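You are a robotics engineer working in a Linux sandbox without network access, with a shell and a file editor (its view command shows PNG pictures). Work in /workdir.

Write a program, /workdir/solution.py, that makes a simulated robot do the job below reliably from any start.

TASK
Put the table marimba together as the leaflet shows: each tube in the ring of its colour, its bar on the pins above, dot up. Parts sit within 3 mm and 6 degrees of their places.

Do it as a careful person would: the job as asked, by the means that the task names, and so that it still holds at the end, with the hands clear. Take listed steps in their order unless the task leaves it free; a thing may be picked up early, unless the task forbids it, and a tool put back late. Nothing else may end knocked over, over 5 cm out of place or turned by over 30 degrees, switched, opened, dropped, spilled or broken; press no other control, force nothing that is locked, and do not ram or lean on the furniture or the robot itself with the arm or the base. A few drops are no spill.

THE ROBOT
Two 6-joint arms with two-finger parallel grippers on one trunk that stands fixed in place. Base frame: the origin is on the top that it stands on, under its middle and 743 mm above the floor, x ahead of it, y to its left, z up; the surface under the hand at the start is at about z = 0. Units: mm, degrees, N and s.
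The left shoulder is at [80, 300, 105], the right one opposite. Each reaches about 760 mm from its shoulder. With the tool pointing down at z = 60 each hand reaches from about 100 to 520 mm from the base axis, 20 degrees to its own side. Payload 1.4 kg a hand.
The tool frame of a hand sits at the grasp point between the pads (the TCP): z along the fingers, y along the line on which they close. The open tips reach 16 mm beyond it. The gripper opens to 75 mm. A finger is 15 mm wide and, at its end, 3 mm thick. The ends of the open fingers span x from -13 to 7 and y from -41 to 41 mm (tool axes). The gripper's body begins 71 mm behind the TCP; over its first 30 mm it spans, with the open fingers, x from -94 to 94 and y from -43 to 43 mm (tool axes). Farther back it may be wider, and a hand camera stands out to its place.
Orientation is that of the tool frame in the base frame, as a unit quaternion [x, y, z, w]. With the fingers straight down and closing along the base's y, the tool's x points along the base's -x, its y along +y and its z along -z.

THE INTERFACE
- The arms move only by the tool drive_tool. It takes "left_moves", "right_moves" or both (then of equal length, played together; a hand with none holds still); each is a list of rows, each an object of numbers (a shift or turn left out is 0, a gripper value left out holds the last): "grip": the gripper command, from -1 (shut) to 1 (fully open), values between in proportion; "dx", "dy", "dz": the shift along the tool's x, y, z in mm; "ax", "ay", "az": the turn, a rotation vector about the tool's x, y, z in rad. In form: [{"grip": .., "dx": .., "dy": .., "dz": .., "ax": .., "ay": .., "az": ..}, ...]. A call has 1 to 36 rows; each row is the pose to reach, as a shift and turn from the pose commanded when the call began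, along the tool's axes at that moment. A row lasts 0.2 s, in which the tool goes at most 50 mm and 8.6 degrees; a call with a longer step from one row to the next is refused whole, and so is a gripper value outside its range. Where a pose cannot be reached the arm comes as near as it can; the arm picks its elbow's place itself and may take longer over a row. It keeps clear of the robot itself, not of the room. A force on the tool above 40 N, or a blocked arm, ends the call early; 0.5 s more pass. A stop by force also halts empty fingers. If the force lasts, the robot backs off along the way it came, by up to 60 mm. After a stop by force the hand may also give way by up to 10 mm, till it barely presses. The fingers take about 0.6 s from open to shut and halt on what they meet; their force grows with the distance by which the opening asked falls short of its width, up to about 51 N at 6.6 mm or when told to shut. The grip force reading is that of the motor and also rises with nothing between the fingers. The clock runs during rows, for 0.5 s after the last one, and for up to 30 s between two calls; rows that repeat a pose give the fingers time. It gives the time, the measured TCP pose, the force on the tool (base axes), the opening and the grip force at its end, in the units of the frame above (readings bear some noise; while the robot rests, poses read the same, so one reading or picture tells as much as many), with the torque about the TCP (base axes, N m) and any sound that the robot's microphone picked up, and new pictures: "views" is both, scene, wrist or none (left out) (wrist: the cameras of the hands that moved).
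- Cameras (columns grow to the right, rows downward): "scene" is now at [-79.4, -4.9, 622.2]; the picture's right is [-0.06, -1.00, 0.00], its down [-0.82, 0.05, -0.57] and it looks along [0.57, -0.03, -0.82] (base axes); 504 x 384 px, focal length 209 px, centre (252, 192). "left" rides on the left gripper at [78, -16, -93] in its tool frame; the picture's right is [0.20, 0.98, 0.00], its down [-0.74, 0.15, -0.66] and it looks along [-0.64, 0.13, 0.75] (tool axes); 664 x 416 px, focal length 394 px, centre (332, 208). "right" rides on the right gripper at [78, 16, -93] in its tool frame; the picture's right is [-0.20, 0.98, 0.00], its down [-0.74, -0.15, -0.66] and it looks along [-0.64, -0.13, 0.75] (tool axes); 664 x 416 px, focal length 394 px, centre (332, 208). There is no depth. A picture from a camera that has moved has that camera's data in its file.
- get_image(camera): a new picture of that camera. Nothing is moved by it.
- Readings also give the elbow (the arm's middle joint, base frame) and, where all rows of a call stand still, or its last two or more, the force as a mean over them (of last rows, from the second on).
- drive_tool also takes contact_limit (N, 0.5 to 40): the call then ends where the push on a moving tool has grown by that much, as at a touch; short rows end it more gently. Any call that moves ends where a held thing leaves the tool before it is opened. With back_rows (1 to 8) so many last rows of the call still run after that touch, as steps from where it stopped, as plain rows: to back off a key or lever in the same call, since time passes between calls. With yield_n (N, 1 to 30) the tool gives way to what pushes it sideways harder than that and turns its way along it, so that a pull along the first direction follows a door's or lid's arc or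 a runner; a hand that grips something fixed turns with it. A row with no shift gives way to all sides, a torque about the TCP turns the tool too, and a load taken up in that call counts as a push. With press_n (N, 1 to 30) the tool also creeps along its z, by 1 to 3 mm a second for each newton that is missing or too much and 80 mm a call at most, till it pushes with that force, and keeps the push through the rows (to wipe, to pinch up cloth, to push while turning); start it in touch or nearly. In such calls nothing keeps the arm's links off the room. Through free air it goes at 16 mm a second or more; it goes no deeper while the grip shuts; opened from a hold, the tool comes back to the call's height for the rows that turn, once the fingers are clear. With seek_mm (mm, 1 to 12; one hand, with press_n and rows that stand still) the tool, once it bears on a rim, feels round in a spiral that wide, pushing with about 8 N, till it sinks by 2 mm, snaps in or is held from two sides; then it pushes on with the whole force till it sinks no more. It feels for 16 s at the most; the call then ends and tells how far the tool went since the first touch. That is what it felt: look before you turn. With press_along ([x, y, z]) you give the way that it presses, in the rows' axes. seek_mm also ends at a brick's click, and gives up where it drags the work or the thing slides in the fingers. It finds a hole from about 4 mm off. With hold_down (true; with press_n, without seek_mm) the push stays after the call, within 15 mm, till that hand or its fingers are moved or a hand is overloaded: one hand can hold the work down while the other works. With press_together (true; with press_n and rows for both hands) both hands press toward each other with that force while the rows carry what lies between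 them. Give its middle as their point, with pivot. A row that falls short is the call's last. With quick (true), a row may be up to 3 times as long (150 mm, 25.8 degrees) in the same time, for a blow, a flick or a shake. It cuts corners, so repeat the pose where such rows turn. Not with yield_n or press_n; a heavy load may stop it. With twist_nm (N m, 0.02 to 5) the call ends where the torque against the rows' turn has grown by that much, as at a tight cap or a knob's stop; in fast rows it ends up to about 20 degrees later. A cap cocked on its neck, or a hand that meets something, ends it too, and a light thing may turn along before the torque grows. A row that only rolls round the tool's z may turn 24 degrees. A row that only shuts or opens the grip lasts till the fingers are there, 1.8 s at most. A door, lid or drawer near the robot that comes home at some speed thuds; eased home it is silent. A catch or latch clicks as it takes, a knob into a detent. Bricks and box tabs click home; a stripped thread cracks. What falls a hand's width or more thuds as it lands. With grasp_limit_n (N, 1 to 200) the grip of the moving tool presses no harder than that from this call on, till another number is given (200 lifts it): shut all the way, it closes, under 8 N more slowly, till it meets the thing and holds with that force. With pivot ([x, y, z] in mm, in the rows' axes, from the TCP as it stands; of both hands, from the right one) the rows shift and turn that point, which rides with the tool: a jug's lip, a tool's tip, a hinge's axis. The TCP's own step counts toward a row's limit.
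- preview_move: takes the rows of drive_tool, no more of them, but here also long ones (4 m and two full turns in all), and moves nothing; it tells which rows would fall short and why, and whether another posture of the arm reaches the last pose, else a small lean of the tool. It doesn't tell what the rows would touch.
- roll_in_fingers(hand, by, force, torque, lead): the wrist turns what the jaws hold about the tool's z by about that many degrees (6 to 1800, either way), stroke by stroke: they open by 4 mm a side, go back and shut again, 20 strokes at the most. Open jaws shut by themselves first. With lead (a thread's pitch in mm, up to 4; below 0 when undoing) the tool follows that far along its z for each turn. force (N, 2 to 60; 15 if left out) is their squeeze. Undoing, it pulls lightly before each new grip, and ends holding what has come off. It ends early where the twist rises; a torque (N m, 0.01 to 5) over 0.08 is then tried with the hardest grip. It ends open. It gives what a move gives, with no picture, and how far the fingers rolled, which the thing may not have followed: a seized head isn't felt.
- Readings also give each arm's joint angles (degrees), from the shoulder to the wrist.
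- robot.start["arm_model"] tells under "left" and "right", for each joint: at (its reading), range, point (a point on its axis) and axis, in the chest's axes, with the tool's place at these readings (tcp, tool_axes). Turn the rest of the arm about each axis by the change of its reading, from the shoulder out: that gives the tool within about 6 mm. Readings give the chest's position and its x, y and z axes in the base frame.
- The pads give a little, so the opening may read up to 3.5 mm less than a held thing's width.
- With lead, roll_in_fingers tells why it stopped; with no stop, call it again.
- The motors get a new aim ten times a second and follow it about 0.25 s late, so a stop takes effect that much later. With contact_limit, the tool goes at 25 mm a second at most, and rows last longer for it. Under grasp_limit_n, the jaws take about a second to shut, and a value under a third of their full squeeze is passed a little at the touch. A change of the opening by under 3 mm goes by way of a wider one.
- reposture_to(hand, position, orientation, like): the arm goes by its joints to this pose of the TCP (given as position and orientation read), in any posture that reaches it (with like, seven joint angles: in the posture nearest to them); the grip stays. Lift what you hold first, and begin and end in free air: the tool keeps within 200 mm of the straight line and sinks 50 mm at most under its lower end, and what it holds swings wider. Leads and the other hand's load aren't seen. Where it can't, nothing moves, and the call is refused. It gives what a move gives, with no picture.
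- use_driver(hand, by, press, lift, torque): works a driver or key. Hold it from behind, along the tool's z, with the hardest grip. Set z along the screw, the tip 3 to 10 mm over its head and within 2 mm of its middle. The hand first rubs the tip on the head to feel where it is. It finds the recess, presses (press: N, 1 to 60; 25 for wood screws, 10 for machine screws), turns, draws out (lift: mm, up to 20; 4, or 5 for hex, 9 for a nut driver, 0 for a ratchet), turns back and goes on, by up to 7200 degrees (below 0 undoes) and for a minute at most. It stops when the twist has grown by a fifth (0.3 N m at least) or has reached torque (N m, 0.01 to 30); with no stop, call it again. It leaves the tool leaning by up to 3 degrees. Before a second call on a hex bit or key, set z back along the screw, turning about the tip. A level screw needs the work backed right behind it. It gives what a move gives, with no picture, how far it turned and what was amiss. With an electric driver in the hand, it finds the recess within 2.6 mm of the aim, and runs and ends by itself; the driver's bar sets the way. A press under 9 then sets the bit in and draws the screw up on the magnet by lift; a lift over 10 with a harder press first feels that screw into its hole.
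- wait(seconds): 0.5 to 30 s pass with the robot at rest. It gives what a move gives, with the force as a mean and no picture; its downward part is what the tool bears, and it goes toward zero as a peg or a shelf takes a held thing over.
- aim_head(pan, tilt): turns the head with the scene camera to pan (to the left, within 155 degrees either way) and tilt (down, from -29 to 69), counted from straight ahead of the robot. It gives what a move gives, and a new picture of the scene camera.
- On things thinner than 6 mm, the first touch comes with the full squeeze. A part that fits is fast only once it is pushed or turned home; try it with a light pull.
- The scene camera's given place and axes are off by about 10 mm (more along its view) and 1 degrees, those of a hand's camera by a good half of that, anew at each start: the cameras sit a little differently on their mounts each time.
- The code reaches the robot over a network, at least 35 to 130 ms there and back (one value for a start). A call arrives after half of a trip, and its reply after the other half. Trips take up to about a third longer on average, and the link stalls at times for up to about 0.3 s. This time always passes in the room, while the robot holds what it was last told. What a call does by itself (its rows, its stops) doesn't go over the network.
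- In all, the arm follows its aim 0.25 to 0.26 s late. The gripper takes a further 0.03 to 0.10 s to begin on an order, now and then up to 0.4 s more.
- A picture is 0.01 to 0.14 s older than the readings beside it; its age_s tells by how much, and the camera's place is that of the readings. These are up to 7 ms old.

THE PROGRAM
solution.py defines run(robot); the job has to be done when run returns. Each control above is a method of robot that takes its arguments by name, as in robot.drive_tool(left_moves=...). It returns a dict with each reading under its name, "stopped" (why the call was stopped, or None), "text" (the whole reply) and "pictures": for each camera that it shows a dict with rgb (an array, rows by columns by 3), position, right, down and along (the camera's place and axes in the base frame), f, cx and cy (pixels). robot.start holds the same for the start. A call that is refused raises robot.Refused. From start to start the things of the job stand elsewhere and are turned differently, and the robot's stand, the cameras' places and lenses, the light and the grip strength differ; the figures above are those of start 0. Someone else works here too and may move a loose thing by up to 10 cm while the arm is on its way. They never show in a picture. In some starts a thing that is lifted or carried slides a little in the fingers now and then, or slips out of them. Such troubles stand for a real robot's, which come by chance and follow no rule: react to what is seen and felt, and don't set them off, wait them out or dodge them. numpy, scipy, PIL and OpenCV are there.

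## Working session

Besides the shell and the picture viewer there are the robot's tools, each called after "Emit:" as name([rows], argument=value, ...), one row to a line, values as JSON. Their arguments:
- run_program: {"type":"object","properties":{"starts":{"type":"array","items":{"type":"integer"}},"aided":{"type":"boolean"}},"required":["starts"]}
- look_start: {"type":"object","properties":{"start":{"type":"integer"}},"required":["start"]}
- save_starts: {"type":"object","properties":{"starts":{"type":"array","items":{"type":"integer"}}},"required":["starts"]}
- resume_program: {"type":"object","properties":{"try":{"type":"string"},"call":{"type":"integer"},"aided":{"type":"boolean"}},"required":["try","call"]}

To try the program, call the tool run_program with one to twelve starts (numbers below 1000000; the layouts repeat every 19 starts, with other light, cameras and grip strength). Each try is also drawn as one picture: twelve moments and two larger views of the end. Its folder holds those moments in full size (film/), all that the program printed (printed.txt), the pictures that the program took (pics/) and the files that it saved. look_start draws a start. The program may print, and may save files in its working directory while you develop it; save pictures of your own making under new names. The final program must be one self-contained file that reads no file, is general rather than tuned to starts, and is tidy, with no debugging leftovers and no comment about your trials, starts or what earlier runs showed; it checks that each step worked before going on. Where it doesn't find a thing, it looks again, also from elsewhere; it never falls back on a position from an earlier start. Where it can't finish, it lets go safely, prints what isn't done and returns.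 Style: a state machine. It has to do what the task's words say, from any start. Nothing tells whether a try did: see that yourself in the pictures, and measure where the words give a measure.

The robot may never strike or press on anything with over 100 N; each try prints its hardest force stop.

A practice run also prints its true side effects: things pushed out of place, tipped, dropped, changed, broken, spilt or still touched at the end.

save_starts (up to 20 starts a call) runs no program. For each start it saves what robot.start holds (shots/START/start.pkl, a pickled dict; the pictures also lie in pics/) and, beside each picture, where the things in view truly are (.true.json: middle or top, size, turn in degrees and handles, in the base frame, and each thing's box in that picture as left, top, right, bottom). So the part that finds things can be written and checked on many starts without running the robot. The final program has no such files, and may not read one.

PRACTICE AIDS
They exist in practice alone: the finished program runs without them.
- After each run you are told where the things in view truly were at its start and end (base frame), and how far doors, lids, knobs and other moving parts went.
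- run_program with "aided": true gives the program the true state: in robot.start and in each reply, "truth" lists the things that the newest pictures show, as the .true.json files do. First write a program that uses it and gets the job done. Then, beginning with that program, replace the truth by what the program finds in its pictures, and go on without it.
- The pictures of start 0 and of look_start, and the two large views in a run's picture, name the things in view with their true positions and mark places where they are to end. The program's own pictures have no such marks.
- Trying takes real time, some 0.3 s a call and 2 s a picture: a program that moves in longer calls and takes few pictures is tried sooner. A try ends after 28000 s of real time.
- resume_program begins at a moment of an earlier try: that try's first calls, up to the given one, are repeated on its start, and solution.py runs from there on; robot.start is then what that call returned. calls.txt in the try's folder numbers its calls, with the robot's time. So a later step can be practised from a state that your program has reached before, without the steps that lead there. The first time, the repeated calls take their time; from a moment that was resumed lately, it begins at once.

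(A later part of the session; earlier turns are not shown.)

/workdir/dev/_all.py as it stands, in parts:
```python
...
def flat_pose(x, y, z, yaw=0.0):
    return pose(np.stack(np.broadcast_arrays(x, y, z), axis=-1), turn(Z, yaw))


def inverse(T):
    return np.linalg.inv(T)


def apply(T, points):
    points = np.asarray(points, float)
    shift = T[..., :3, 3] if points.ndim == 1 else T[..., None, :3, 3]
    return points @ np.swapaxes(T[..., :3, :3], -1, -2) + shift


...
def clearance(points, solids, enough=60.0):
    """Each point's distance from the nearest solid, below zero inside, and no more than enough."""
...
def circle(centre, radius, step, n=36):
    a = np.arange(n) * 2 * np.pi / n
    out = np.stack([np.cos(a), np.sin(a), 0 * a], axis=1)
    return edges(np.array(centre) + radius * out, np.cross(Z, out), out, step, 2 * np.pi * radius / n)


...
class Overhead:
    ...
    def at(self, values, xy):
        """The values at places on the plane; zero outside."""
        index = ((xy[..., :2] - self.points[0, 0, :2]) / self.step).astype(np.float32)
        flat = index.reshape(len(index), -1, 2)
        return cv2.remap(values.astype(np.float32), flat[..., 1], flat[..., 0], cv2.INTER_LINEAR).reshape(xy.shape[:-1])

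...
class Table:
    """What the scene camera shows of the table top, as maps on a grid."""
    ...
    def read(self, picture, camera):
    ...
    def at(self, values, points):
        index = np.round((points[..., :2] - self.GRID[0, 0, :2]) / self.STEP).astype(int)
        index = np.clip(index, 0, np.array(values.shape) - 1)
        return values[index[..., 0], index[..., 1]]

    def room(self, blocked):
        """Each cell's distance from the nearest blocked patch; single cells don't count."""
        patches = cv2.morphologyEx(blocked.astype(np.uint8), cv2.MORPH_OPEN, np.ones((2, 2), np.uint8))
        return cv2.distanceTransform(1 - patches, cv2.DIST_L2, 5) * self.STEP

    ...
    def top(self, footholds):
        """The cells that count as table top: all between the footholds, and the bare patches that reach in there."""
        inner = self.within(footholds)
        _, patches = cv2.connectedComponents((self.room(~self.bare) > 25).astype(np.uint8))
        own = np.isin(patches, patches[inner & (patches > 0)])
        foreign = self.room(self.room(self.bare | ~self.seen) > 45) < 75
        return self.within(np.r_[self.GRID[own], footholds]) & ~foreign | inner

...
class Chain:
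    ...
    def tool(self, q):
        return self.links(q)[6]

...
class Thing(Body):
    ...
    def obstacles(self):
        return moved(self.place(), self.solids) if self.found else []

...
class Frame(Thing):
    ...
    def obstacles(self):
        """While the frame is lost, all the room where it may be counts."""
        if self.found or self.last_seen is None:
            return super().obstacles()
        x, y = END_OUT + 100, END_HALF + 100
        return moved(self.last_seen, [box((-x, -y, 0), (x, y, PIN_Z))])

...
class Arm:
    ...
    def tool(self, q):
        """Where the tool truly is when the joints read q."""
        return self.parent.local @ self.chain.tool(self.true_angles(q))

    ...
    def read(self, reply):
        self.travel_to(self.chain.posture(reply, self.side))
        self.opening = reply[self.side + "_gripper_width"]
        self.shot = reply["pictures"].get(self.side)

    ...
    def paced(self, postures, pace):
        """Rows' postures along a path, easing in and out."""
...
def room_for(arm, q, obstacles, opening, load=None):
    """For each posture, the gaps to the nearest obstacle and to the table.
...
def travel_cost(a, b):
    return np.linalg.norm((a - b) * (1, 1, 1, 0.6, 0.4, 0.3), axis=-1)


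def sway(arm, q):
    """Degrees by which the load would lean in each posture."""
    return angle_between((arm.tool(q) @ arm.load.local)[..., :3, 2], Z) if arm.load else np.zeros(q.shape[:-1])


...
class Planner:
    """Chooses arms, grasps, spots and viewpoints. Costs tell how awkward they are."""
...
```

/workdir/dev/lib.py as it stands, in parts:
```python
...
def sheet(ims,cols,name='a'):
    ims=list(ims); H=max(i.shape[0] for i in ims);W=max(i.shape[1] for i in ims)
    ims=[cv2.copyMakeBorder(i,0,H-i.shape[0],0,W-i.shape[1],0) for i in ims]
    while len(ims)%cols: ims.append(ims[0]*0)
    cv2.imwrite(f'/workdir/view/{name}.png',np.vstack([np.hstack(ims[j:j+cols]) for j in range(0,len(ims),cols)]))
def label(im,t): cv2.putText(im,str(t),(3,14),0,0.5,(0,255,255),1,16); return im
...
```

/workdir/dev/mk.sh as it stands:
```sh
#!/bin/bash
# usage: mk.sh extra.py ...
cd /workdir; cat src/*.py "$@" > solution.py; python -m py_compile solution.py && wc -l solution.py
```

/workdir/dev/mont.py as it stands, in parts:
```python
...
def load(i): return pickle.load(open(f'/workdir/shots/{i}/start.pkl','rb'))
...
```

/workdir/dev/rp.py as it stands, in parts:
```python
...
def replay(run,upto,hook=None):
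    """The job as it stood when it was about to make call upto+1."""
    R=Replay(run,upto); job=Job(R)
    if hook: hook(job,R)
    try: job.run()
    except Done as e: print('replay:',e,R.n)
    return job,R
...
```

```bash
cd /workdir; grep -c "search: not found" runs/0[34]*/printed.txt | grep -v ":0"; cut -c1-150 runs/049_start207/printed.txt; cut -c1-150 runs/049_start55/printed.txt | tail -n 30; grep -n "FOUND\|!!" runs/049_start207/trace.txt | sed -n 14,70p | cut -c1-170
```

```text
runs/032_start14/printed.txt:9
runs/032_start7/printed.txt:14
runs/039_start21/printed.txt:5
runs/039_start29/printed.txt:1
runs/039_start55/printed.txt:1
runs/049_start207/printed.txt:7
runs/049_start21/printed.txt:15
[39 190s] set_down: FORCED red tube
[76 398s] search: not found: red tube
slid red tube 0mm 0deg False
slid red tube 3mm 2deg True
[181 730s] seat: FORCED green tube
[206 811s] set_down: the green tube is not where it was
[286 1048s] seat: FORCED red bar
[323 1288s] search: the frame is not where it was
[365 1556s] search: not found: red bar
[401 1811s] search: not found: red bar
[440 2066s] search: not found: red bar
[481 2333s] search: not found: red bar
[501 2448s] search: the frame is not where it was
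[542 2683s] search: not found: red bar
[583 2964s] search: not found: red bar
[603 3099s] search: the frame is not where it was
[639 3239s] set_down: the red bar is not where it was
slid orange bar 2mm 3deg True
[715 3419s] seat: FORCED green bar
[752 3531s] seat: FORCED blue bar
[761 3575s] The marimba is put together.
slid red tube 6mm 5deg True
[43 205s] set_down: FORCED red tube
[142 479s] seat: FORCED orange tube
slid orange tube 1mm 4deg True
[185 584s] seat: FORCED yellow tube
[210 649s] set_down: the yellow tube is not where it was
[270 808s] seat: FORCED green tube
slid green tube 5mm 1deg True
[296 903s] set_down: the green tube is not where it was
[358 1075s] seat: FORCED red bar
[370 1118s] fetch: the red bar is not where it was
slid orange bar 4mm 4deg True
[447 1357s] set_down: FORCED orange bar
[455 1391s] choose: no hand can take the orange bar to its place
[461 1414s] choose: no hand can take the orange bar to its place
[469 1457s] choose: no hand can take the orange bar to its place
[475 1484s] choose: no hand can take the orange bar to its place
[481 1518s] choose: no hand can take the orange bar to its place
[487 1552s] choose: no hand can take the orange bar to its place
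[493 1576s] choose: no hand can take the orange bar to its place
[499 1606s] choose: no hand can take the orange bar to its place
[505 1634s] choose: no hand can take the orange bar to its place
[511 1661s] choose: no hand can take the orange bar to its place
[518 1700s] choose: no hand can take the orange bar to its place
[524 1735s] choose: no hand can take the orange bar to its place
[524 1735s] Not in place: orange bar, yellow bar, green bar, blue bar
121:     [93 497s] FOUND red tube q 0.99 s 35 err [-0.5  7.  -0.1]
135:!! [106 543s] SLID red tube 0.0 mm 0.0 deg False
137:!! [108 575s] SLID red tube 3.4 mm 2.0 deg True
155:!! [131 621s] The red tube is in place.
171:!! [150 663s] The orange tube is in place.
187:!! [170 705s] The yellow tube is in place.
196:!! [181 730s] seat: FORCED green tube
204:     [187 745s] FOUND green tube q 0.99 s 39 err [-0.9  8.6  1.3]
220:!! [206 811s] set_down: the green tube is not where it was
227:     [212 833s] FOUND green tube q 0.98 s 39 err [-2.5  8.6  0.6]
256:!! [251 941s] The green tube is in place.
269:!! [274 1015s] The blue tube is in place.
277:!! [286 1048s] seat: FORCED red bar
317:!! [323 1288s] search: the frame is not where it was
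320:     [327 1303s] FOUND frame q 0.62 s 74 err [-1.8  8.5 -0. ] yaw -0.6
351:!! [365 1556s] search: not found: red bar
386:!! [401 1811s] search: not found: red bar
423:!! [440 2066s] search: not found: red bar
457:!! [481 2333s] search: not found: red bar
478:!! [501 2448s] search: the frame is not where it was
481:     [505 2461s] FOUND frame q 0.64 s 77 err [-1.7  8.5 -0. ] yaw -0.6
516:!! [542 2683s] search: not found: red bar
551:!! [583 2964s] search: not found: red bar
579:!! [603 3099s] search: the frame is not where it was
582:     [607 3112s] FOUND frame q 0.62 s 74 err [-1.7  8.3 -0. ] yaw -0.7
596:     [619 3188s] FOUND red bar q 0.95 s 64 err [ 3.7 12.  -4.8] yaw -1.2
612:!! [639 3239s] set_down: the red bar is not where it was
619:     [644 3258s] FOUND red bar q 1.00 s 108 err [-3.6  8.6 -0.5] yaw -0.5
635:!! [663 3305s] The red bar is in place.
644:!! [672 3328s] SLID orange bar 1.8 mm 3.4 deg True
651:!! [684 3347s] The orange bar is in place.
666:!! [704 3391s] The yellow bar is in place.
674:!! [715 3419s] seat: FORCED green bar
681:     [721 3437s] FOUND green bar q 1.00 s 81 err [-0.5 10.  -4.4] yaw 0.1
697:!! [741 3499s] The green bar is in place.
705:!! [752 3531s] seat: FORCED blue bar
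712:     [758 3550s] FOUND blue bar q 0.98 s 109 err [-3.   9.3 -0.4] yaw -0.6
717:!! [758 3550s] The blue bar is in place.
726:!! [761 3575s] The marimba is put together.
```

```bash
cd /workdir/dev; cat > q3.py <<'EOF'
from lib import *
import pickle,re
for d in sorted(glob.glob('/workdir/runs/0[234]*')):
    try: txt=open(d+'/printed.txt').read()
    except: continue
    L=re.findall(r'\[(\d+) \d+s\] \w+: FORCED (\w+) bar',txt)
    if not L: continue
    start,log=pickle.load(open(d+'/log.pkl','rb'))
    for n,c in L:
        n=int(n); bar=fr=None
        for _,_,x in log[n+1:]:
            if isinstance(x,dict) and x['pictures']:
                bar=bar or next((u for u in x.get('truth',[]) if u['name']==c+'-dotted bar'),None)
                fr=fr or next((u for u in x.get('truth',[]) if u['name']=='marimba frame'),None)
                if bar and fr: break
        if not bar: print(d,n,c,None); continue
        F=flat_pose(*fr['centre'][:2],0,fr['yaw'])
        print(d.split('/')[-1],n,c,bar['centre'],'in frame',apply(inverse(F),np.array(bar['centre'])).round(),'tilt',bar.get('tilt'),'yaw',bar['yaw'],bar.get('foot_top_z'))
EOF
python q3.py; cat e13.py | head -60
```

```text
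032_start14 73 yellow [331.0, 148.0, 8.0] in frame [ 135. -220.    8.] tilt 0 yaw -126.0 [0.0, 15.0]
032_start14 490 green [489.0, -192.0, 8.0] in frame [-221.   95.    8.] tilt 180 yaw -48.0 [0.0, 15.0]
032_start7 310 green [260.0, -333.0, 8.0] in frame [-312.  125.    8.] tilt 180 yaw -94.0 [0.0, 15.0]
039_start21 416 orange [334.0, 41.0, 149.0] in frame [-55.  -1. 149.] tilt 0 yaw 91.0 [141.0, 156.0]
039_start21 433 yellow [430.0, -87.0, 81.0] in frame [75. 93. 81.] tilt 112 yaw -89.0 [0.0, 161.0]
039_start24 242 orange [347.0, 400.0, 8.0] in frame [-218.   49.    8.] tilt 180 yaw 96.0 [0.0, 15.0]
039_start26 275 yellow [433.0, -242.0, 8.0] in frame [-266.  -65.    8.] tilt 0 yaw -75.0 [0.0, 15.0]
039_start26 317 green [156.0, -172.0, 8.0] in frame [-131.  187.    8.] tilt 0 yaw 74.0 [0.0, 15.0]
039_start26 378 blue [308.0, 298.0, 8.0] in frame [289. -74.   8.] tilt 180 yaw -127.0 [0.0, 15.0]
039_start29 307 yellow [258.0, 133.0, 149.0] in frame [ 28.   5. 149.] tilt 180 yaw 12.0 [141.0, 156.0]
039_start55 403 red [421.0, 179.0, 159.0] in frame [ -8.  32. 159.] tilt 135 yaw -92.0 [141.0, 177.0]
049_start206 68 green [383.0, 138.0, 8.0] in frame [-145.  146.    8.] tilt 0 yaw -112.0 [0.0, 15.0]
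049_start206 305 red [160.0, -141.0, 75.0] in frame [ -98. -130.   75.] tilt 134 yaw -168.0 [0.0, 150.0]
049_start206 375 orange [202.0, 141.0, 8.0] in frame [-46. 151.   8.] tilt 0 yaw -143.0 [0.0, 15.0]
049_start206 469 blue [366.0, 270.0, 8.0] in frame [123. 274.   8.] tilt 0 yaw -130.0 [0.0, 15.0]
049_start207 286 red [369.0, 180.0, 159.0] in frame [ 23. -10. 159.] tilt 90 yaw -176.0 [141.0, 177.0]
049_start207 715 green [305.0, 310.0, 8.0] in frame [ -42. -140.    8.] tilt 0 yaw -70.0 [0.0, 15.0]
049_start207 752 blue [324.0, 103.0, 149.0] in frame [111.   0. 149.] tilt 0 yaw -127.0 [141.0, 156.0]
049_start208 252 red [412.0, -195.0, 8.0] in frame [  98. -182.    8.] tilt 0 yaw 110.0 [0.0, 15.0]
049_start208 356 blue [486.0, 102.0, 8.0] in frame [162. 118.   8.] tilt 0 yaw -139.0 [0.0, 15.0]
049_start21 306 orange [328.0, 68.0, 157.0] in frame [-82.  -7. 157.] tilt 148 yaw -89.0 [141.0, 173.0]
049_start21 382 yellow [430.0, -106.0, 80.0] in frame [94. 92. 80.] tilt 68 yaw 102.0 [0.0, 160.0]
049_start29 289 yellow [259.0, 171.0, 158.0] in frame [ 36.   6. 158.] tilt 143 yaw 7.0 [141.0, 175.0]
049_start29 373 blue [464.0, 447.0, 8.0] in frame [-205. -239.    8.] tilt 0 yaw -124.0 [0.0, 15.0]
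049_start55 358 red [234.0, 255.0, 8.0] in frame [  64. -158.    8.] tilt 180 yaw 125.0 [0.0, 15.0]
049_start55 447 orange [662.0, 449.0, 8.0] in frame [-356.   53.    8.] tilt 180 yaw 32.0 [0.0, 15.0]

_tl=Workplace.track_load; _bad={}
def _track_load(w,view,part):
    if part.name in('red tube','yellow tube','orange bar') and _bad.get(part.name,'new')=='new':
        _bad[part.name]='on'; part.local=part.local@pose(({'red tube':-40,'yellow tube':8,'orange bar':-15}[part.name])*Z)
    if _bad.get(part.name)=='on': return False
    return _tl(w,view,part)
Workplace.track_load=_track_load
_lg=Job.let_go
def _let_go(s,arm,*a):
    if _bad.get(arm.load.name)=='on': _bad[arm.load.name]='done'; _print('felt',arm.load.name,s.work.robot.last['stopped'],arm.force)
    return _lg(s,arm,*a)
Job.let_go=_let_go
```

```bash
cd /workdir/dev; cat fake.py | head -50; cat sn.py | head -30; ls ../shots | tr '\n' ' '; ls ../shots/17 ../shots/17/pics; grep -n "_BALLS =" -A4 ../src/30_models.py
```

```text
"""kinematic stand-in for crash tests"""
from lib import *
from layouts import layout
class Fake:
    class Refused(Exception): pass
    def __init__(s,i):
        s.start=start(i); s.start['truth']=list(layout(i).values()); s.ch={k:Chain(s.start,k) for k in('left','right')}
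        s.q={k:s.ch[k].posture(s.start,k) for k in s.ch}; s.w={k:75. for k in s.ch}; s.calls=0; s.pics=0; s.rows=0
    def reply(s,cams=()):
        r=dict(s.start); r['pictures']={c:s.start['pictures'][c] for c in cams}; s.calls+=1; s.pics+=len(cams)
        for k in s.ch:
            r[k+'_joint angles']=list(np.insert(s.q[k],2,0)); r[k+'_position']=s.ch[k].tool(s.q[k])[:3,3]; r[k+'_gripper_width']=s.w[k]
        return r
    def drive_tool(s,views='none',**kw):
        cams=[]
        for k in s.ch:
            rows=kw.get(k+'_moves')
            if rows:
                assert len(rows)<=36
                r=rows[-1]; T=s.ch[k].tool(s.q[k])@pose([r['dx'],r['dy'],r['dz']],Rotation.from_rotvec([r['ax'],r['ay'],r['az']]).as_matrix())
                s.q[k]=s.ch[k].solve(T); s.rows+=len(rows)
                if 'grip' in r: s.w[k]=37.5*(r['grip']+1)
                if views=='wrist': cams.append(k)
        return s.reply(cams)
    def get_image(s,camera): return s.reply([camera])
    def aim_head(s,pan,tilt): return s.reply(['scene'])
if __name__=='__main__':
    import runpy; os.chdir('/tmp')
    for i in map(int,sys.argv[1:]):
        f=Fake(i); t=time.time(); runpy.run_path('/workdir/solution.py')['run'](f); print(i,f.calls,f.pics,f.rows,round(time.time()-t,1))
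from lib import *
def restore(run):
    d=pickle.load(open(f'/tmp/snap_{run}.pkl','rb')); job=Job(type('R',(),dict(start=d['start']))); w=job.work
    for t in w.things:
        if t.name in d['known']: t.local=d['known'][t.name]; t.found=True
    for p in w.parts:
        if p.name in d['seated']: p.put(w.frame,p.seat,spread(1,1)); w.frame.seated.append(p)
    w.fences=[Solid(*s) for s in d['fences']]; w.footholds=d['footholds']
    for k,v in d['table'].items(): setattr(w.table,k,v)
    for a,(q,e,p,c) in zip(w.arms,d['arms']): a.q=a.PARKED.copy(); a.errors=e; a.parent.local=p; a.camera.local=c; a.opening=75.
    return job,w,d
0 1 10 100 101 102 103 104 105 106 107 108 109 11 110 111 112 113 114 115 116 117 118 119 12 120 121 122 123 124 125 126 127 128 129 13 130 131 132 133 134 135 136 137 138 139 14 140 141 142 143 144 145 146 147 148 149 15 150 151 152 153 154 155 156 157 158 159 16 160 161 162 163 164 165 166 167 168 169 17 170 171 172 173 174 175 176 177 178 179 18 180 181 182 183 184 185 186 187 188 189 19 2 20 21 22 23 24 25 26 27 28 29 3 30 31 32 33 34 35 36 37 38 39 4 40 41 42 43 44 45 46 47 48 49 5 50 51 52 53 54 55 56 57 58 6 7 70 71 72 73 74 75 76 77 78 79 8 80 81 82 83 84 85 86 87 88 89 9 90 91 92 93 94 95 96 97 98 99 ../shots/17:
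pics
start.pkl

../shots/17/pics:
000_left.json
000_left.png
000_left.true.json
000_right.json
000_right.png
000_right.true.json
000_scene.json
000_scene.png
000_scene.true.json
137:FINGER_BALLS = np.array([[4.5, 1.5, 13.5, 2.5], [-3, 1.5, 13.5, 2.5], [3, 2.5, 2, 4], [-12, 2.5, 1, 4], [2, 4, -12, 5],
138-                         [-25, 4, -14, 5], [-1, 9, -32, 9], [-42, 8, -35, 9], [0, 20, -57, 11], [-30, 15, -55, 14],
139-                         [-62, 15, -54, 14], [-91, 6, -57, 9], [-91, 22, -57, 9]])
140:HAND_BALLS = np.array([[x, y, -80, 20] for x in (-78, -44, -8) for y in (-26, 26)]
141-                      + [[-44, 0, -110, 32], [-44, 0, -150, 34], [-78, 0, -107, 21], [10, -5, -116, 11],
142-                         [48, -10, -109, 11], [86, -17, -101, 22]], float)
143:LINK_BALLS = {1: np.array([[0, 0, z, 45] for z in (130, 200, 264)], float),
144-              2: np.array([[-25, 0, z, 48] for z in (60, 125, 190)], float),
145-              3: np.array([[0, 0, 0, 45], [0, 0, 74, 38], [-50, 0, 74, 42]], float)}
```

```bash
cd /workdir; dev/mk.sh dev/log.py
```

```text
2553 solution.py
```

Emit:
run_program(starts=[2000,2001,2002,2003,2004,2005,2006,2012], aided=true)

```text
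start 2000: the program ran to its end; ended at 676 s after 275 calls; force stops 0; side effects: none; picture: runs/052_start2000/film.png
truly, at the start (base frame, mm): marimba frame middle [292.0, 183.0, 81.0], turned -91.0 degrees; red-collared tube middle [426.0, 381.0, 53.0], turned -103.0 degrees; red-dotted bar middle [482.0, -89.0, 8.0], turned 125.0 degrees; orange-collared tube middle [245.0, -70.0, 47.0], turned -93.0 degrees; orange-dotted bar middle [417.0, 708.0, 8.0], turned -104.0 degrees; yellow-collared tube middle [362.0, 409.0, 40.0], turned -53.0 degrees; yellow-dotted bar middle [203.0, -226.0, 8.0], turned 106.0 degrees; green-collared tube middle [576.0, 237.0, 35.0], turned 164.0 degrees; green-dotted bar middle [503.0, 102.0, 8.0], turned -160.0 degrees; blue-collared tube middle [426.0, -272.0, 31.0], turned -71.0 degrees; blue-dotted bar middle [335.0, 494.0, 8.0], turned -110.0 degrees; marimba mallet middle [640.0, -270.0, 11.0], turned -95.0 degrees; marimba mallet middle [640.0, -220.0, 11.0], turned -86.0 degrees; beeswax tin lid middle [660.0, -40.0, 27.0], turned -90.0 degrees; beeswax tin middle [660.0, -40.0, 15.0], turned -90.0 degrees
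truly, at the end (base frame, mm): marimba frame middle [292.0, 183.0, 81.0], turned -91.0 degrees; red-collared tube middle [296.0, 295.0, 85.0], turned 163.0 degrees; red-dotted bar middle [295.0, 295.0, 149.0], turned 89.0 degrees; orange-collared tube middle [293.0, 240.0, 91.0], turned -65.0 degrees; orange-dotted bar middle [293.0, 239.0, 149.0], turned -91.0 degrees; yellow-collared tube middle [293.0, 183.0, 99.0], turned -178.0 degrees; yellow-dotted bar middle [292.0, 183.0, 149.0], turned -91.0 degrees; green-dotted bar middle [290.0, 127.0, 149.0], turned -91.0 degrees; blue-dotted bar middle [290.0, 72.0, 149.0], turned -91.0 degrees
slid red bar 6mm 2deg True
[171 452s] seat: the left arm was stopped: stopped in row 9 (left hand): DROP
slid yellow bar 5mm 6deg True
slid green bar 3mm 1deg True
[248 609s] seat: the left arm was stopped: stopped in row 9 (left hand): DROP
[275 676s] The marimba is put together.

start 2001: the program ran to its end; ended at 636 s after 275 calls; force stops 0; side effects: none; picture: runs/052_start2001/film.png
truly, at the start (base frame, mm): marimba frame middle [329.0, 47.0, 81.0], turned 177.0 degrees; red-collared tube middle [95.0, 151.0, 53.0], turned 128.0 degrees; red-dotted bar middle [298.0, -287.0, 8.0], turned 102.0 degrees; orange-collared tube middle [496.0, -119.0, 47.0], turned 76.0 degrees; orange-dotted bar middle [273.0, 201.0, 8.0], turned -88.0 degrees; yellow-collared tube middle [164.0, 428.0, 40.0], turned 80.0 degrees; yellow-dotted bar middle [254.0, -393.0, 8.0], turned -90.0 degrees; green-collared tube middle [532.0, 194.0, 35.0], turned -152.0 degrees; green-dotted bar middle [258.0, -151.0, 8.0], turned 1.0 degrees; blue-collared tube middle [358.0, -105.0, 31.0], turned 92.0 degrees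; blue-dotted bar middle [269.0, 332.0, 8.0], turned 70.0 degrees; beeswax tin lid middle [660.0, -240.0, 27.0], turned -90.0 degrees; leaflet middle [685.0, 334.0, 133.0], turned -86.0 degrees; beeswax tin middle [660.0, -240.0, 15.0], turned -90.0 degrees; marimba mallet middle [640.0, -420.0, 11.0], turned -86.0 degrees
truly, at the end (base frame, mm): marimba frame middle [329.0, 47.0, 81.0], turned 177.0 degrees; red-collared tube middle [441.0, 42.0, 85.0], turned 132.0 degrees; red-dotted bar middle [441.0, 43.0, 149.0], turned 177.0 degrees; orange-collared tube middle [384.0, 44.0, 91.0], turned 117.0 degrees; orange-dotted bar middle [385.0, 43.0, 149.0], turned -3.0 degrees; yellow-collared tube middle [329.0, 47.0, 99.0], turned -72.0 degrees; yellow-dotted bar middle [329.0, 46.0, 149.0], turned -3.0 degrees; green-collared tube middle [273.0, 49.0, 103.0], turned 128.0 degrees; green-dotted bar middle [273.0, 49.0, 149.0], turned -3.0 degrees; blue-collared tube middle [217.0, 53.0, 107.0], turned 160.0 degrees; blue-dotted bar middle [217.0, 52.0, 149.0], turned -3.0 degrees
[149 376s] seat: the right arm was stopped: stopped in row 15 (right hand): DROP
[275 636s] The marimba is put together.

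start 2002: the program ran to its end; ended at 628 s after 284 calls; force stops 0; side effects: none; picture: runs/052_start2002/film.png
truly, at the start (base frame, mm): marimba frame middle [306.0, 0.0, 81.0], turned 104.0 degrees; red-collared tube middle [468.0, 258.0, 53.0], turned 166.0 degrees; red-dotted bar middle [498.0, -1.0, 8.0], turned -171.0 degrees; orange-dotted bar middle [302.0, 238.0, 8.0], turned -90.0 degrees; yellow-collared tube middle [482.0, 376.0, 40.0], turned -102.0 degrees; yellow-dotted bar middle [423.0, -359.0, 8.0], turned -75.0 degrees; green-dotted bar middle [77.0, -161.0, 8.0], turned 86.0 degrees; blue-collared tube middle [278.0, -257.0, 31.0], turned 34.0 degrees; blue-dotted bar middle [310.0, 353.0, 8.0], turned 80.0 degrees; leaflet middle [663.0, 294.0, 133.0], turned -86.0 degrees; beeswax tin lid middle [660.0, -240.0, 27.0], turned -90.0 degrees; beeswax tin middle [660.0, -240.0, 15.0], turned -90.0 degrees; marimba mallet middle [640.0, -420.0, 11.0], turned -86.0 degrees; marimba mallet middle [640.0, -470.0, 11.0], turned -95.0 degrees
truly, at the end (base frame, mm): marimba frame middle [306.0, 0.0, 81.0], turned 104.0 degrees; red-collared tube middle [333.0, -109.0, 85.0], turned 137.0 degrees; red-dotted bar middle [332.0, -108.0, 149.0], turned 104.0 degrees; orange-collared tube middle [320.0, -55.0, 91.0], turned -101.0 degrees; orange-dotted bar middle [319.0, -55.0, 149.0], turned 104.0 degrees; yellow-dotted bar middle [305.0, 0.0, 149.0], turned -76.0 degrees; green-dotted bar middle [292.0, 55.0, 149.0], turned 104.0 degrees; blue-collared tube middle [280.0, 109.0, 107.0], turned 98.0 degrees; blue-dotted bar middle [279.0, 109.0, 149.0], turned 104.0 degrees
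slid red bar 6mm 4deg True
slid orange bar 0mm 0deg False
slid orange bar 3mm 1deg True
[284 628s] The marimba is put together.

start 2003: the program ran to its end; ended at 758 s after 331 calls; force stops 0; side effects: none; picture: runs/052_start2003/film.png
truly, at the start (base frame, mm): marimba frame middle [531.0, 205.0, 81.0], turned 3.0 degrees; red-collared tube middle [346.0, 352.0, 53.0], turned 92.0 degrees; red-dotted bar middle [137.0, -13.0, 8.0], turned 168.0 degrees; orange-collared tube middle [325.0, 94.0, 47.0], turned 2.0 degrees; orange-dotted bar middle [375.0, 503.0, 8.0], turned 172.0 degrees; yellow-collared tube middle [140.0, 391.0, 40.0], turned -146.0 degrees; yellow-dotted bar middle [232.0, -160.0, 8.0], turned 165.0 degrees; green-collared tube middle [484.0, 539.0, 35.0], turned 178.0 degrees; green-dotted bar middle [192.0, 230.0, 8.0], turned -30.0 degrees; blue-collared tube middle [390.0, 33.0, 31.0], turned -160.0 degrees; blue-dotted bar middle [268.0, 611.0, 8.0], turned 21.0 degrees; marimba mallet middle [640.0, -270.0, 11.0], turned -95.0 degrees; marimba mallet middle [640.0, -220.0, 11.0], turned -86.0 degrees; beeswax tin lid middle [660.0, -40.0, 27.0], turned -90.0 degrees; beeswax tin middle [660.0, -40.0, 15.0], turned -90.0 degrees
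truly, at the end (base frame, mm): marimba frame middle [389.0, 141.0, 81.0], turned 13.0 degrees; red-collared tube middle [280.0, 116.0, 85.0], turned 36.0 degrees; red-dotted bar middle [280.0, 116.0, 149.0], turned -166.0 degrees; orange-dotted bar middle [335.0, 128.0, 149.0], turned 13.0 degrees; yellow-collared tube middle [389.0, 141.0, 99.0], turned 97.0 degrees; yellow-dotted bar middle [389.0, 141.0, 149.0], turned -167.0 degrees; green-collared tube middle [444.0, 155.0, 103.0], turned 79.0 degrees; green-dotted bar middle [444.0, 155.0, 149.0], turned -167.0 degrees; blue-collared tube middle [498.0, 167.0, 107.0], turned 167.0 degrees; blue-dotted bar middle [498.0, 167.0, 149.0], turned -166.0 degrees; leaflet middle [629.0, 532.0, 133.0], turned -92.0 degrees
slid orange tube 13mm 9deg True
[331 758s] The marimba is put together.

start 2004: the program ran to its end; ended at 529 s after 231 calls; force stops 0; side effects: none; picture: runs/052_start2004/film.png
truly, at the start (base frame, mm): marimba frame middle [251.0, 77.0, 81.0], turned 175.0 degrees; red-dotted bar middle [377.0, -227.0, 8.0], turned 79.0 degrees; orange-collared tube middle [143.0, -86.0, 47.0], turned -134.0 degrees; orange-dotted bar middle [242.0, 222.0, 8.0], turned -97.0 degrees; yellow-collared tube middle [121.0, 524.0, 40.0], turned -112.0 degrees; yellow-dotted bar middle [342.0, -351.0, 8.0], turned -107.0 degrees; green-dotted bar middle [190.0, -367.0, 8.0], turned -3.0 degrees; blue-collared tube middle [379.0, -473.0, 31.0], turned -62.0 degrees; blue-dotted bar middle [269.0, 335.0, 8.0], turned 61.0 degrees; leaflet middle [602.0, 420.0, 133.0], turned -99.0 degrees; beeswax tin lid middle [610.0, -190.0, 27.0], turned -90.0 degrees; beeswax tin middle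 [610.0, -190.0, 15.0], turned -90.0 degrees; marimba mallet middle [590.0, -370.0, 11.0], turned -86.0 degrees; marimba mallet middle [590.0, -420.0, 11.0], turned -95.0 degrees
truly, at the end (base frame, mm): marimba frame middle [251.0, 77.0, 81.0], turned 175.0 degrees; red-collared tube middle [363.0, 68.0, 85.0], turned -39.0 degrees; red-dotted bar middle [363.0, 68.0, 149.0], turned 175.0 degrees; orange-collared tube middle [307.0, 72.0, 91.0], turned -144.0 degrees; orange-dotted bar middle [307.0, 72.0, 149.0], turned 175.0 degrees; yellow-collared tube middle [251.0, 77.0, 99.0], turned 94.0 degrees; yellow-dotted bar middle [251.0, 78.0, 149.0], turned -5.0 degrees; green-collared tube middle [195.0, 83.0, 103.0], turned -152.0 degrees; green-dotted bar middle [195.0, 82.0, 149.0], turned 175.0 degrees; blue-collared tube middle [140.0, 87.0, 107.0], turned 35.0 degrees; blue-dotted bar middle [138.0, 88.0, 149.0], turned -5.0 degrees; leaflet middle [602.0, 420.0, 133.0], turned -99.0 degrees
[231 529s] The marimba is put together.

start 2005: the program ran to its end; ended at 704 s after 288 calls; force stops 0; side effects: none; picture: runs/052_start2005/film.png
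truly, at the start (base frame, mm): marimba frame middle [333.0, 160.0, 81.0], turned -177.0 degrees; red-collared tube middle [481.0, 545.0, 53.0], turned -132.0 degrees; red-dotted bar middle [155.0, -138.0, 8.0], turned 36.0 degrees; orange-collared tube middle [481.0, -146.0, 47.0], turned -9.0 degrees; orange-dotted bar middle [311.0, 513.0, 8.0], turned 139.0 degrees; yellow-collared tube middle [354.0, 663.0, 40.0], turned 108.0 degrees; yellow-dotted bar middle [413.0, -350.0, 8.0], turned 90.0 degrees; green-collared tube middle [158.0, 440.0, 35.0], turned -68.0 degrees; green-dotted bar middle [160.0, 24.0, 8.0], turned 84.0 degrees; blue-collared tube middle [400.0, -59.0, 31.0], turned -169.0 degrees; blue-dotted bar middle [371.0, 354.0, 8.0], turned -134.0 degrees; marimba mallet middle [640.0, -270.0, 11.0], turned -95.0 degrees; marimba mallet middle [640.0, -220.0, 11.0], turned -86.0 degrees; beeswax tin lid middle [660.0, -40.0, 27.0], turned -90.0 degrees; beeswax tin middle [660.0, -40.0, 15.0], turned -90.0 degrees
truly, at the end (base frame, mm): marimba frame middle [286.0, 142.0, 81.0], turned -174.0 degrees; red-collared tube middle [398.0, 154.0, 85.0], turned 174.0 degrees; red-dotted bar middle [398.0, 155.0, 149.0], turned 6.0 degrees; orange-collared tube middle [342.0, 149.0, 91.0], turned 28.0 degrees; orange-dotted bar middle [342.0, 148.0, 149.0], turned 6.0 degrees; yellow-collared tube middle [286.0, 143.0, 99.0], turned -5.0 degrees; yellow-dotted bar middle [286.0, 143.0, 149.0], turned -174.0 degrees; green-collared tube middle [231.0, 137.0, 103.0], turned 150.0 degrees; green-dotted bar middle [230.0, 136.0, 149.0], turned 6.0 degrees; blue-collared tube middle [175.0, 131.0, 107.0], turned -129.0 degrees; blue-dotted bar middle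 [175.0, 131.0, 149.0], turned -174.0 degrees
slid yellow bar 2mm 3deg True
[261 635s] fetch: the blue bar is not where it was
[288 704s] The marimba is put together.

start 2006: the program ran to its end; ended at 567 s after 246 calls; force stops 0; side effects: none; picture: runs/052_start2006/film.png
truly, at the start (base frame, mm): marimba frame middle [318.0, 67.0, 81.0], turned -101.0 degrees; red-dotted bar middle [520.0, -28.0, 8.0], turned -25.0 degrees; orange-collared tube middle [323.0, -231.0, 47.0], turned 118.0 degrees; orange-dotted bar middle [446.0, 364.0, 8.0], turned -93.0 degrees; yellow-collared tube middle [165.0, 269.0, 40.0], turned 25.0 degrees; yellow-dotted bar middle [77.0, -134.0, 8.0], turned -41.0 degrees; green-collared tube middle [284.0, 300.0, 35.0], turned 70.0 degrees; green-dotted bar middle [287.0, -147.0, 8.0], turned -86.0 degrees; blue-collared tube middle [203.0, -376.0, 31.0], turned 105.0 degrees; blue-dotted bar middle [155.0, 440.0, 8.0], turned -176.0 degrees; leaflet middle [685.0, 422.0, 133.0], turned -85.0 degrees; marimba mallet middle [640.0, -320.0, 11.0], turned -86.0 degrees; beeswax tin lid middle [660.0, -140.0, 27.0], turned -90.0 degrees; beeswax tin middle [660.0, -140.0, 15.0], turned -90.0 degrees; marimba mallet middle [640.0, -370.0, 11.0], turned -95.0 degrees
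truly, at the end (base frame, mm): marimba frame middle [318.0, 67.0, 81.0], turned -101.0 degrees; red-collared tube middle [340.0, 176.0, 85.0], turned -82.0 degrees; red-dotted bar middle [339.0, 176.0, 149.0], turned 79.0 degrees; orange-collared tube middle [330.0, 122.0, 91.0], turned 148.0 degrees; orange-dotted bar middle [329.0, 121.0, 149.0], turned -101.0 degrees; yellow-collared tube middle [318.0, 66.0, 99.0], turned -19.0 degrees; yellow-dotted bar middle [318.0, 67.0, 149.0], turned 79.0 degrees; green-collared tube middle [308.0, 13.0, 103.0], turned 131.0 degrees; green-dotted bar middle [306.0, 12.0, 149.0], turned -102.0 degrees; blue-collared tube middle [296.0, -44.0, 107.0], turned -155.0 degrees; blue-dotted bar middle [296.0, -43.0, 149.0], turned 79.0 degrees
slid red bar 3mm 1deg True
slid red bar 2mm 4deg True
slid yellow bar 0mm 6deg True
slid green bar 4mm 6deg True
[246 567s] The marimba is put together.

start 2012: the program ran to its end; ended at 620 s after 263 calls; force stops 0; side effects: none; picture: runs/052_start2012/film.png
truly, at the start (base frame, mm): marimba frame middle [391.0, 192.0, 81.0], turned -127.0 degrees; red-collared tube middle [728.0, 461.0, 53.0], turned 108.0 degrees; red-dotted bar middle [117.0, 120.0, 8.0], turned 55.0 degrees; orange-collared tube middle [121.0, -121.0, 47.0], turned -32.0 degrees; orange-dotted bar middle [528.0, 370.0, 8.0], turned -129.0 degrees; yellow-collared tube middle [534.0, 508.0, 40.0], turned -49.0 degrees; yellow-dotted bar middle [315.0, -115.0, 8.0], turned 179.0 degrees; green-collared tube middle [342.0, 411.0, 35.0], turned 74.0 degrees; green-dotted bar middle [233.0, 322.0, 8.0], turned -40.0 degrees; blue-dotted bar middle [428.0, 563.0, 8.0], turned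 2.0 degrees; beeswax tin lid middle [438.0, -212.0, 27.0], turned -135.0 degrees; beeswax tin middle [438.0, -212.0, 15.0], turned -135.0 degrees; marimba mallet middle [297.0, -326.0, 11.0], turned -131.0 degrees; marimba mallet middle [262.0, -361.0, 11.0], turned -140.0 degrees
truly, at the end (base frame, mm): marimba frame middle [391.0, 192.0, 81.0], turned -127.0 degrees; red-dotted bar middle [460.0, 281.0, 149.0], turned 53.0 degrees; orange-collared tube middle [425.0, 237.0, 91.0], turned 12.0 degrees; orange-dotted bar middle [425.0, 237.0, 149.0], turned -127.0 degrees; yellow-collared tube middle [392.0, 193.0, 99.0], turned -118.0 degrees; yellow-dotted bar middle [391.0, 193.0, 149.0], turned -127.0 degrees; green-dotted bar middle [356.0, 147.0, 149.0], turned -128.0 degrees; blue-dotted bar middle [324.0, 104.0, 149.0], turned -127.0 degrees; marimba mallet middle [262.0, -361.0, 11.0], turned -140.0 degrees; marimba mallet middle [297.0, -326.0, 11.0], turned -131.0 degrees; beeswax tin lid middle [438.0, -212.0, 27.0], turned -135.0 degrees; beeswax tin middle [438.0, -212.0, 15.0], turned -135.0 degrees
slid blue tube 4mm 0deg True
slid red bar 1mm 5deg True
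slid orange bar 1mm 4deg True
slid blue bar 3mm 1deg True
[263 620s] The marimba is put together.
```

```bash
cd /workdir; dev/mk.sh; nproc; cd dev; cat > q4.py <<'EOF'
from rp import *
import types
run=sys.argv[1]; out=[]
def hook(job,R):
    p=job.planner.path; w=job.work
    def path(arm,goal):
        r=p(arm,goal)
        if arm.load and travel_cost(arm.q,goal)>15:
            stub=types.SimpleNamespace(start=R.start); w.robot=stub; sc=w.scenes; w.scenes=[]
            for a in w.arms: a.robot=stub
            out.append(pickle.dumps((w,arm,goal,r)))
            w.robot=R; w.scenes=sc
            for a in w.arms: a.robot=R
        return r
    job.planner.path=path
replay(run,10**9,hook)
pickle.dump(out,open(f'/tmp/paths_{run}.pkl','wb')); print(run,len(out))
EOF
time (for s in 2000 2001 2002 2003 2004 2005 2006 2012; do echo 052_start$s; done | OMP_NUM_THREADS=1 OPENBLAS_NUM_THREADS=1 xargs -P 8 -n 1 python q4.py 2>&1 | grep -v "is in place" | cut -c1-150)
```

```text
2482 solution.py
2
The marimba is put together.
052_start2004 10
The marimba is put together.
052_start2006 12
seat: the right arm was stopped: stopped in row 15 (right hand): the held thing left the tool; the commanded pose is now the measured one
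The marimba is put together.
052_start2001 13
fetch: the blue bar is not where it was
The marimba is put together.
052_start2005 13
The marimba is put together.
052_start2002 13
seat: the left arm was stopped: stopped in row 9 (left hand): the held thing left the tool; the commanded pose is now the measured one
seat: the left arm was stopped: stopped in row 9 (left hand): the held thing left the tool; the commanded pose is now the measured one
The marimba is put together.
052_start2000 12
The marimba is put together.
052_start2012 11
The marimba is put together.
052_start2003 16
real	3m34.263s
user	6m36.293s
sys	0m4.257s
```

```bash
cd /workdir/dev; cat > q5.py <<'EOF'
from lib import *
import types
new='new' in sys.argv
ims=[]; tot=[]
for s in (2000,2001,2002,2003,2004,2005,2006,2012):
    cases=[pickle.loads(b) for b in pickle.load(open(f'/tmp/paths_052_start{s}.pkl','rb'))]
    w=cases[0][0]; t=w.table; top=t.top(np.array(w.footholds))
    im=np.zeros(top.shape+(3,),np.uint8); im[t.seen]=(60,60,60); im[top]=(90,90,90); im[t.bare&top]=(130,90,60); im[t.bare&~top]=(90,40,20)
    im=cv2.resize(im,None,fx=3,fy=3,interpolation=0)
    px=lambda p:((p[...,1::-1]-Table.GRID[0,0,1::-1])*0.3+1).astype(int)
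    for w,arm,goal,r in cases:
        t0=time.process_time()
        if new: r=Planner(w).path(arm,goal)
        dt=time.process_time()-t0
        if r is None: print(s,'none'); continue
        q=arm.paced(r,1.0); P=arm.tool(q)[:,:3,3]
        edge=w.table.at(w.table.room(~w.table.top(np.array(w.footholds))),P)
        gaps,h=room_for(arm,q,w.obstacles(arm),arm.opening,arm.load)
        tot.append((len(q),P[:,2].max(),(P[:,2]>300).sum(),(edge<100).sum(),(edge<50).sum(),(clearance(P,w.fences,170.)<120).sum(),sway(arm,q).max(),gaps[4:-4].min() if len(q)>8 else 30,dt))
        for p in P: cv2.circle(im,tuple(px(p).tolist()),2,(0,255,0) if p[2]<200 else (0,255,255) if p[2]<300 else (0,0,255),-1)
    ims.append(label(np.ascontiguousarray(im[::-1,::-1][60:,40:-60]),s))
sheet(ims,3); A=np.array(tot); print('rows zmax n>300 edge<100 edge<50 fence<120 sway gap cpu'); print(A.mean(0),A.max(0),A.min(0),sep='\n')
EOF
python q5.py
```

```text
rows zmax n>300 edge<100 edge<50 fence<120 sway gap cpu
[ 22.14 258.35   0.46   1.73   0.54   0.27  15.64  34.19   0.  ]
[ 61.   326.85   9.    27.    12.    15.    55.72  42.     0.  ]
[ 6.   67.65  0.    0.    0.    0.    1.82  9.47  0.  ]
```

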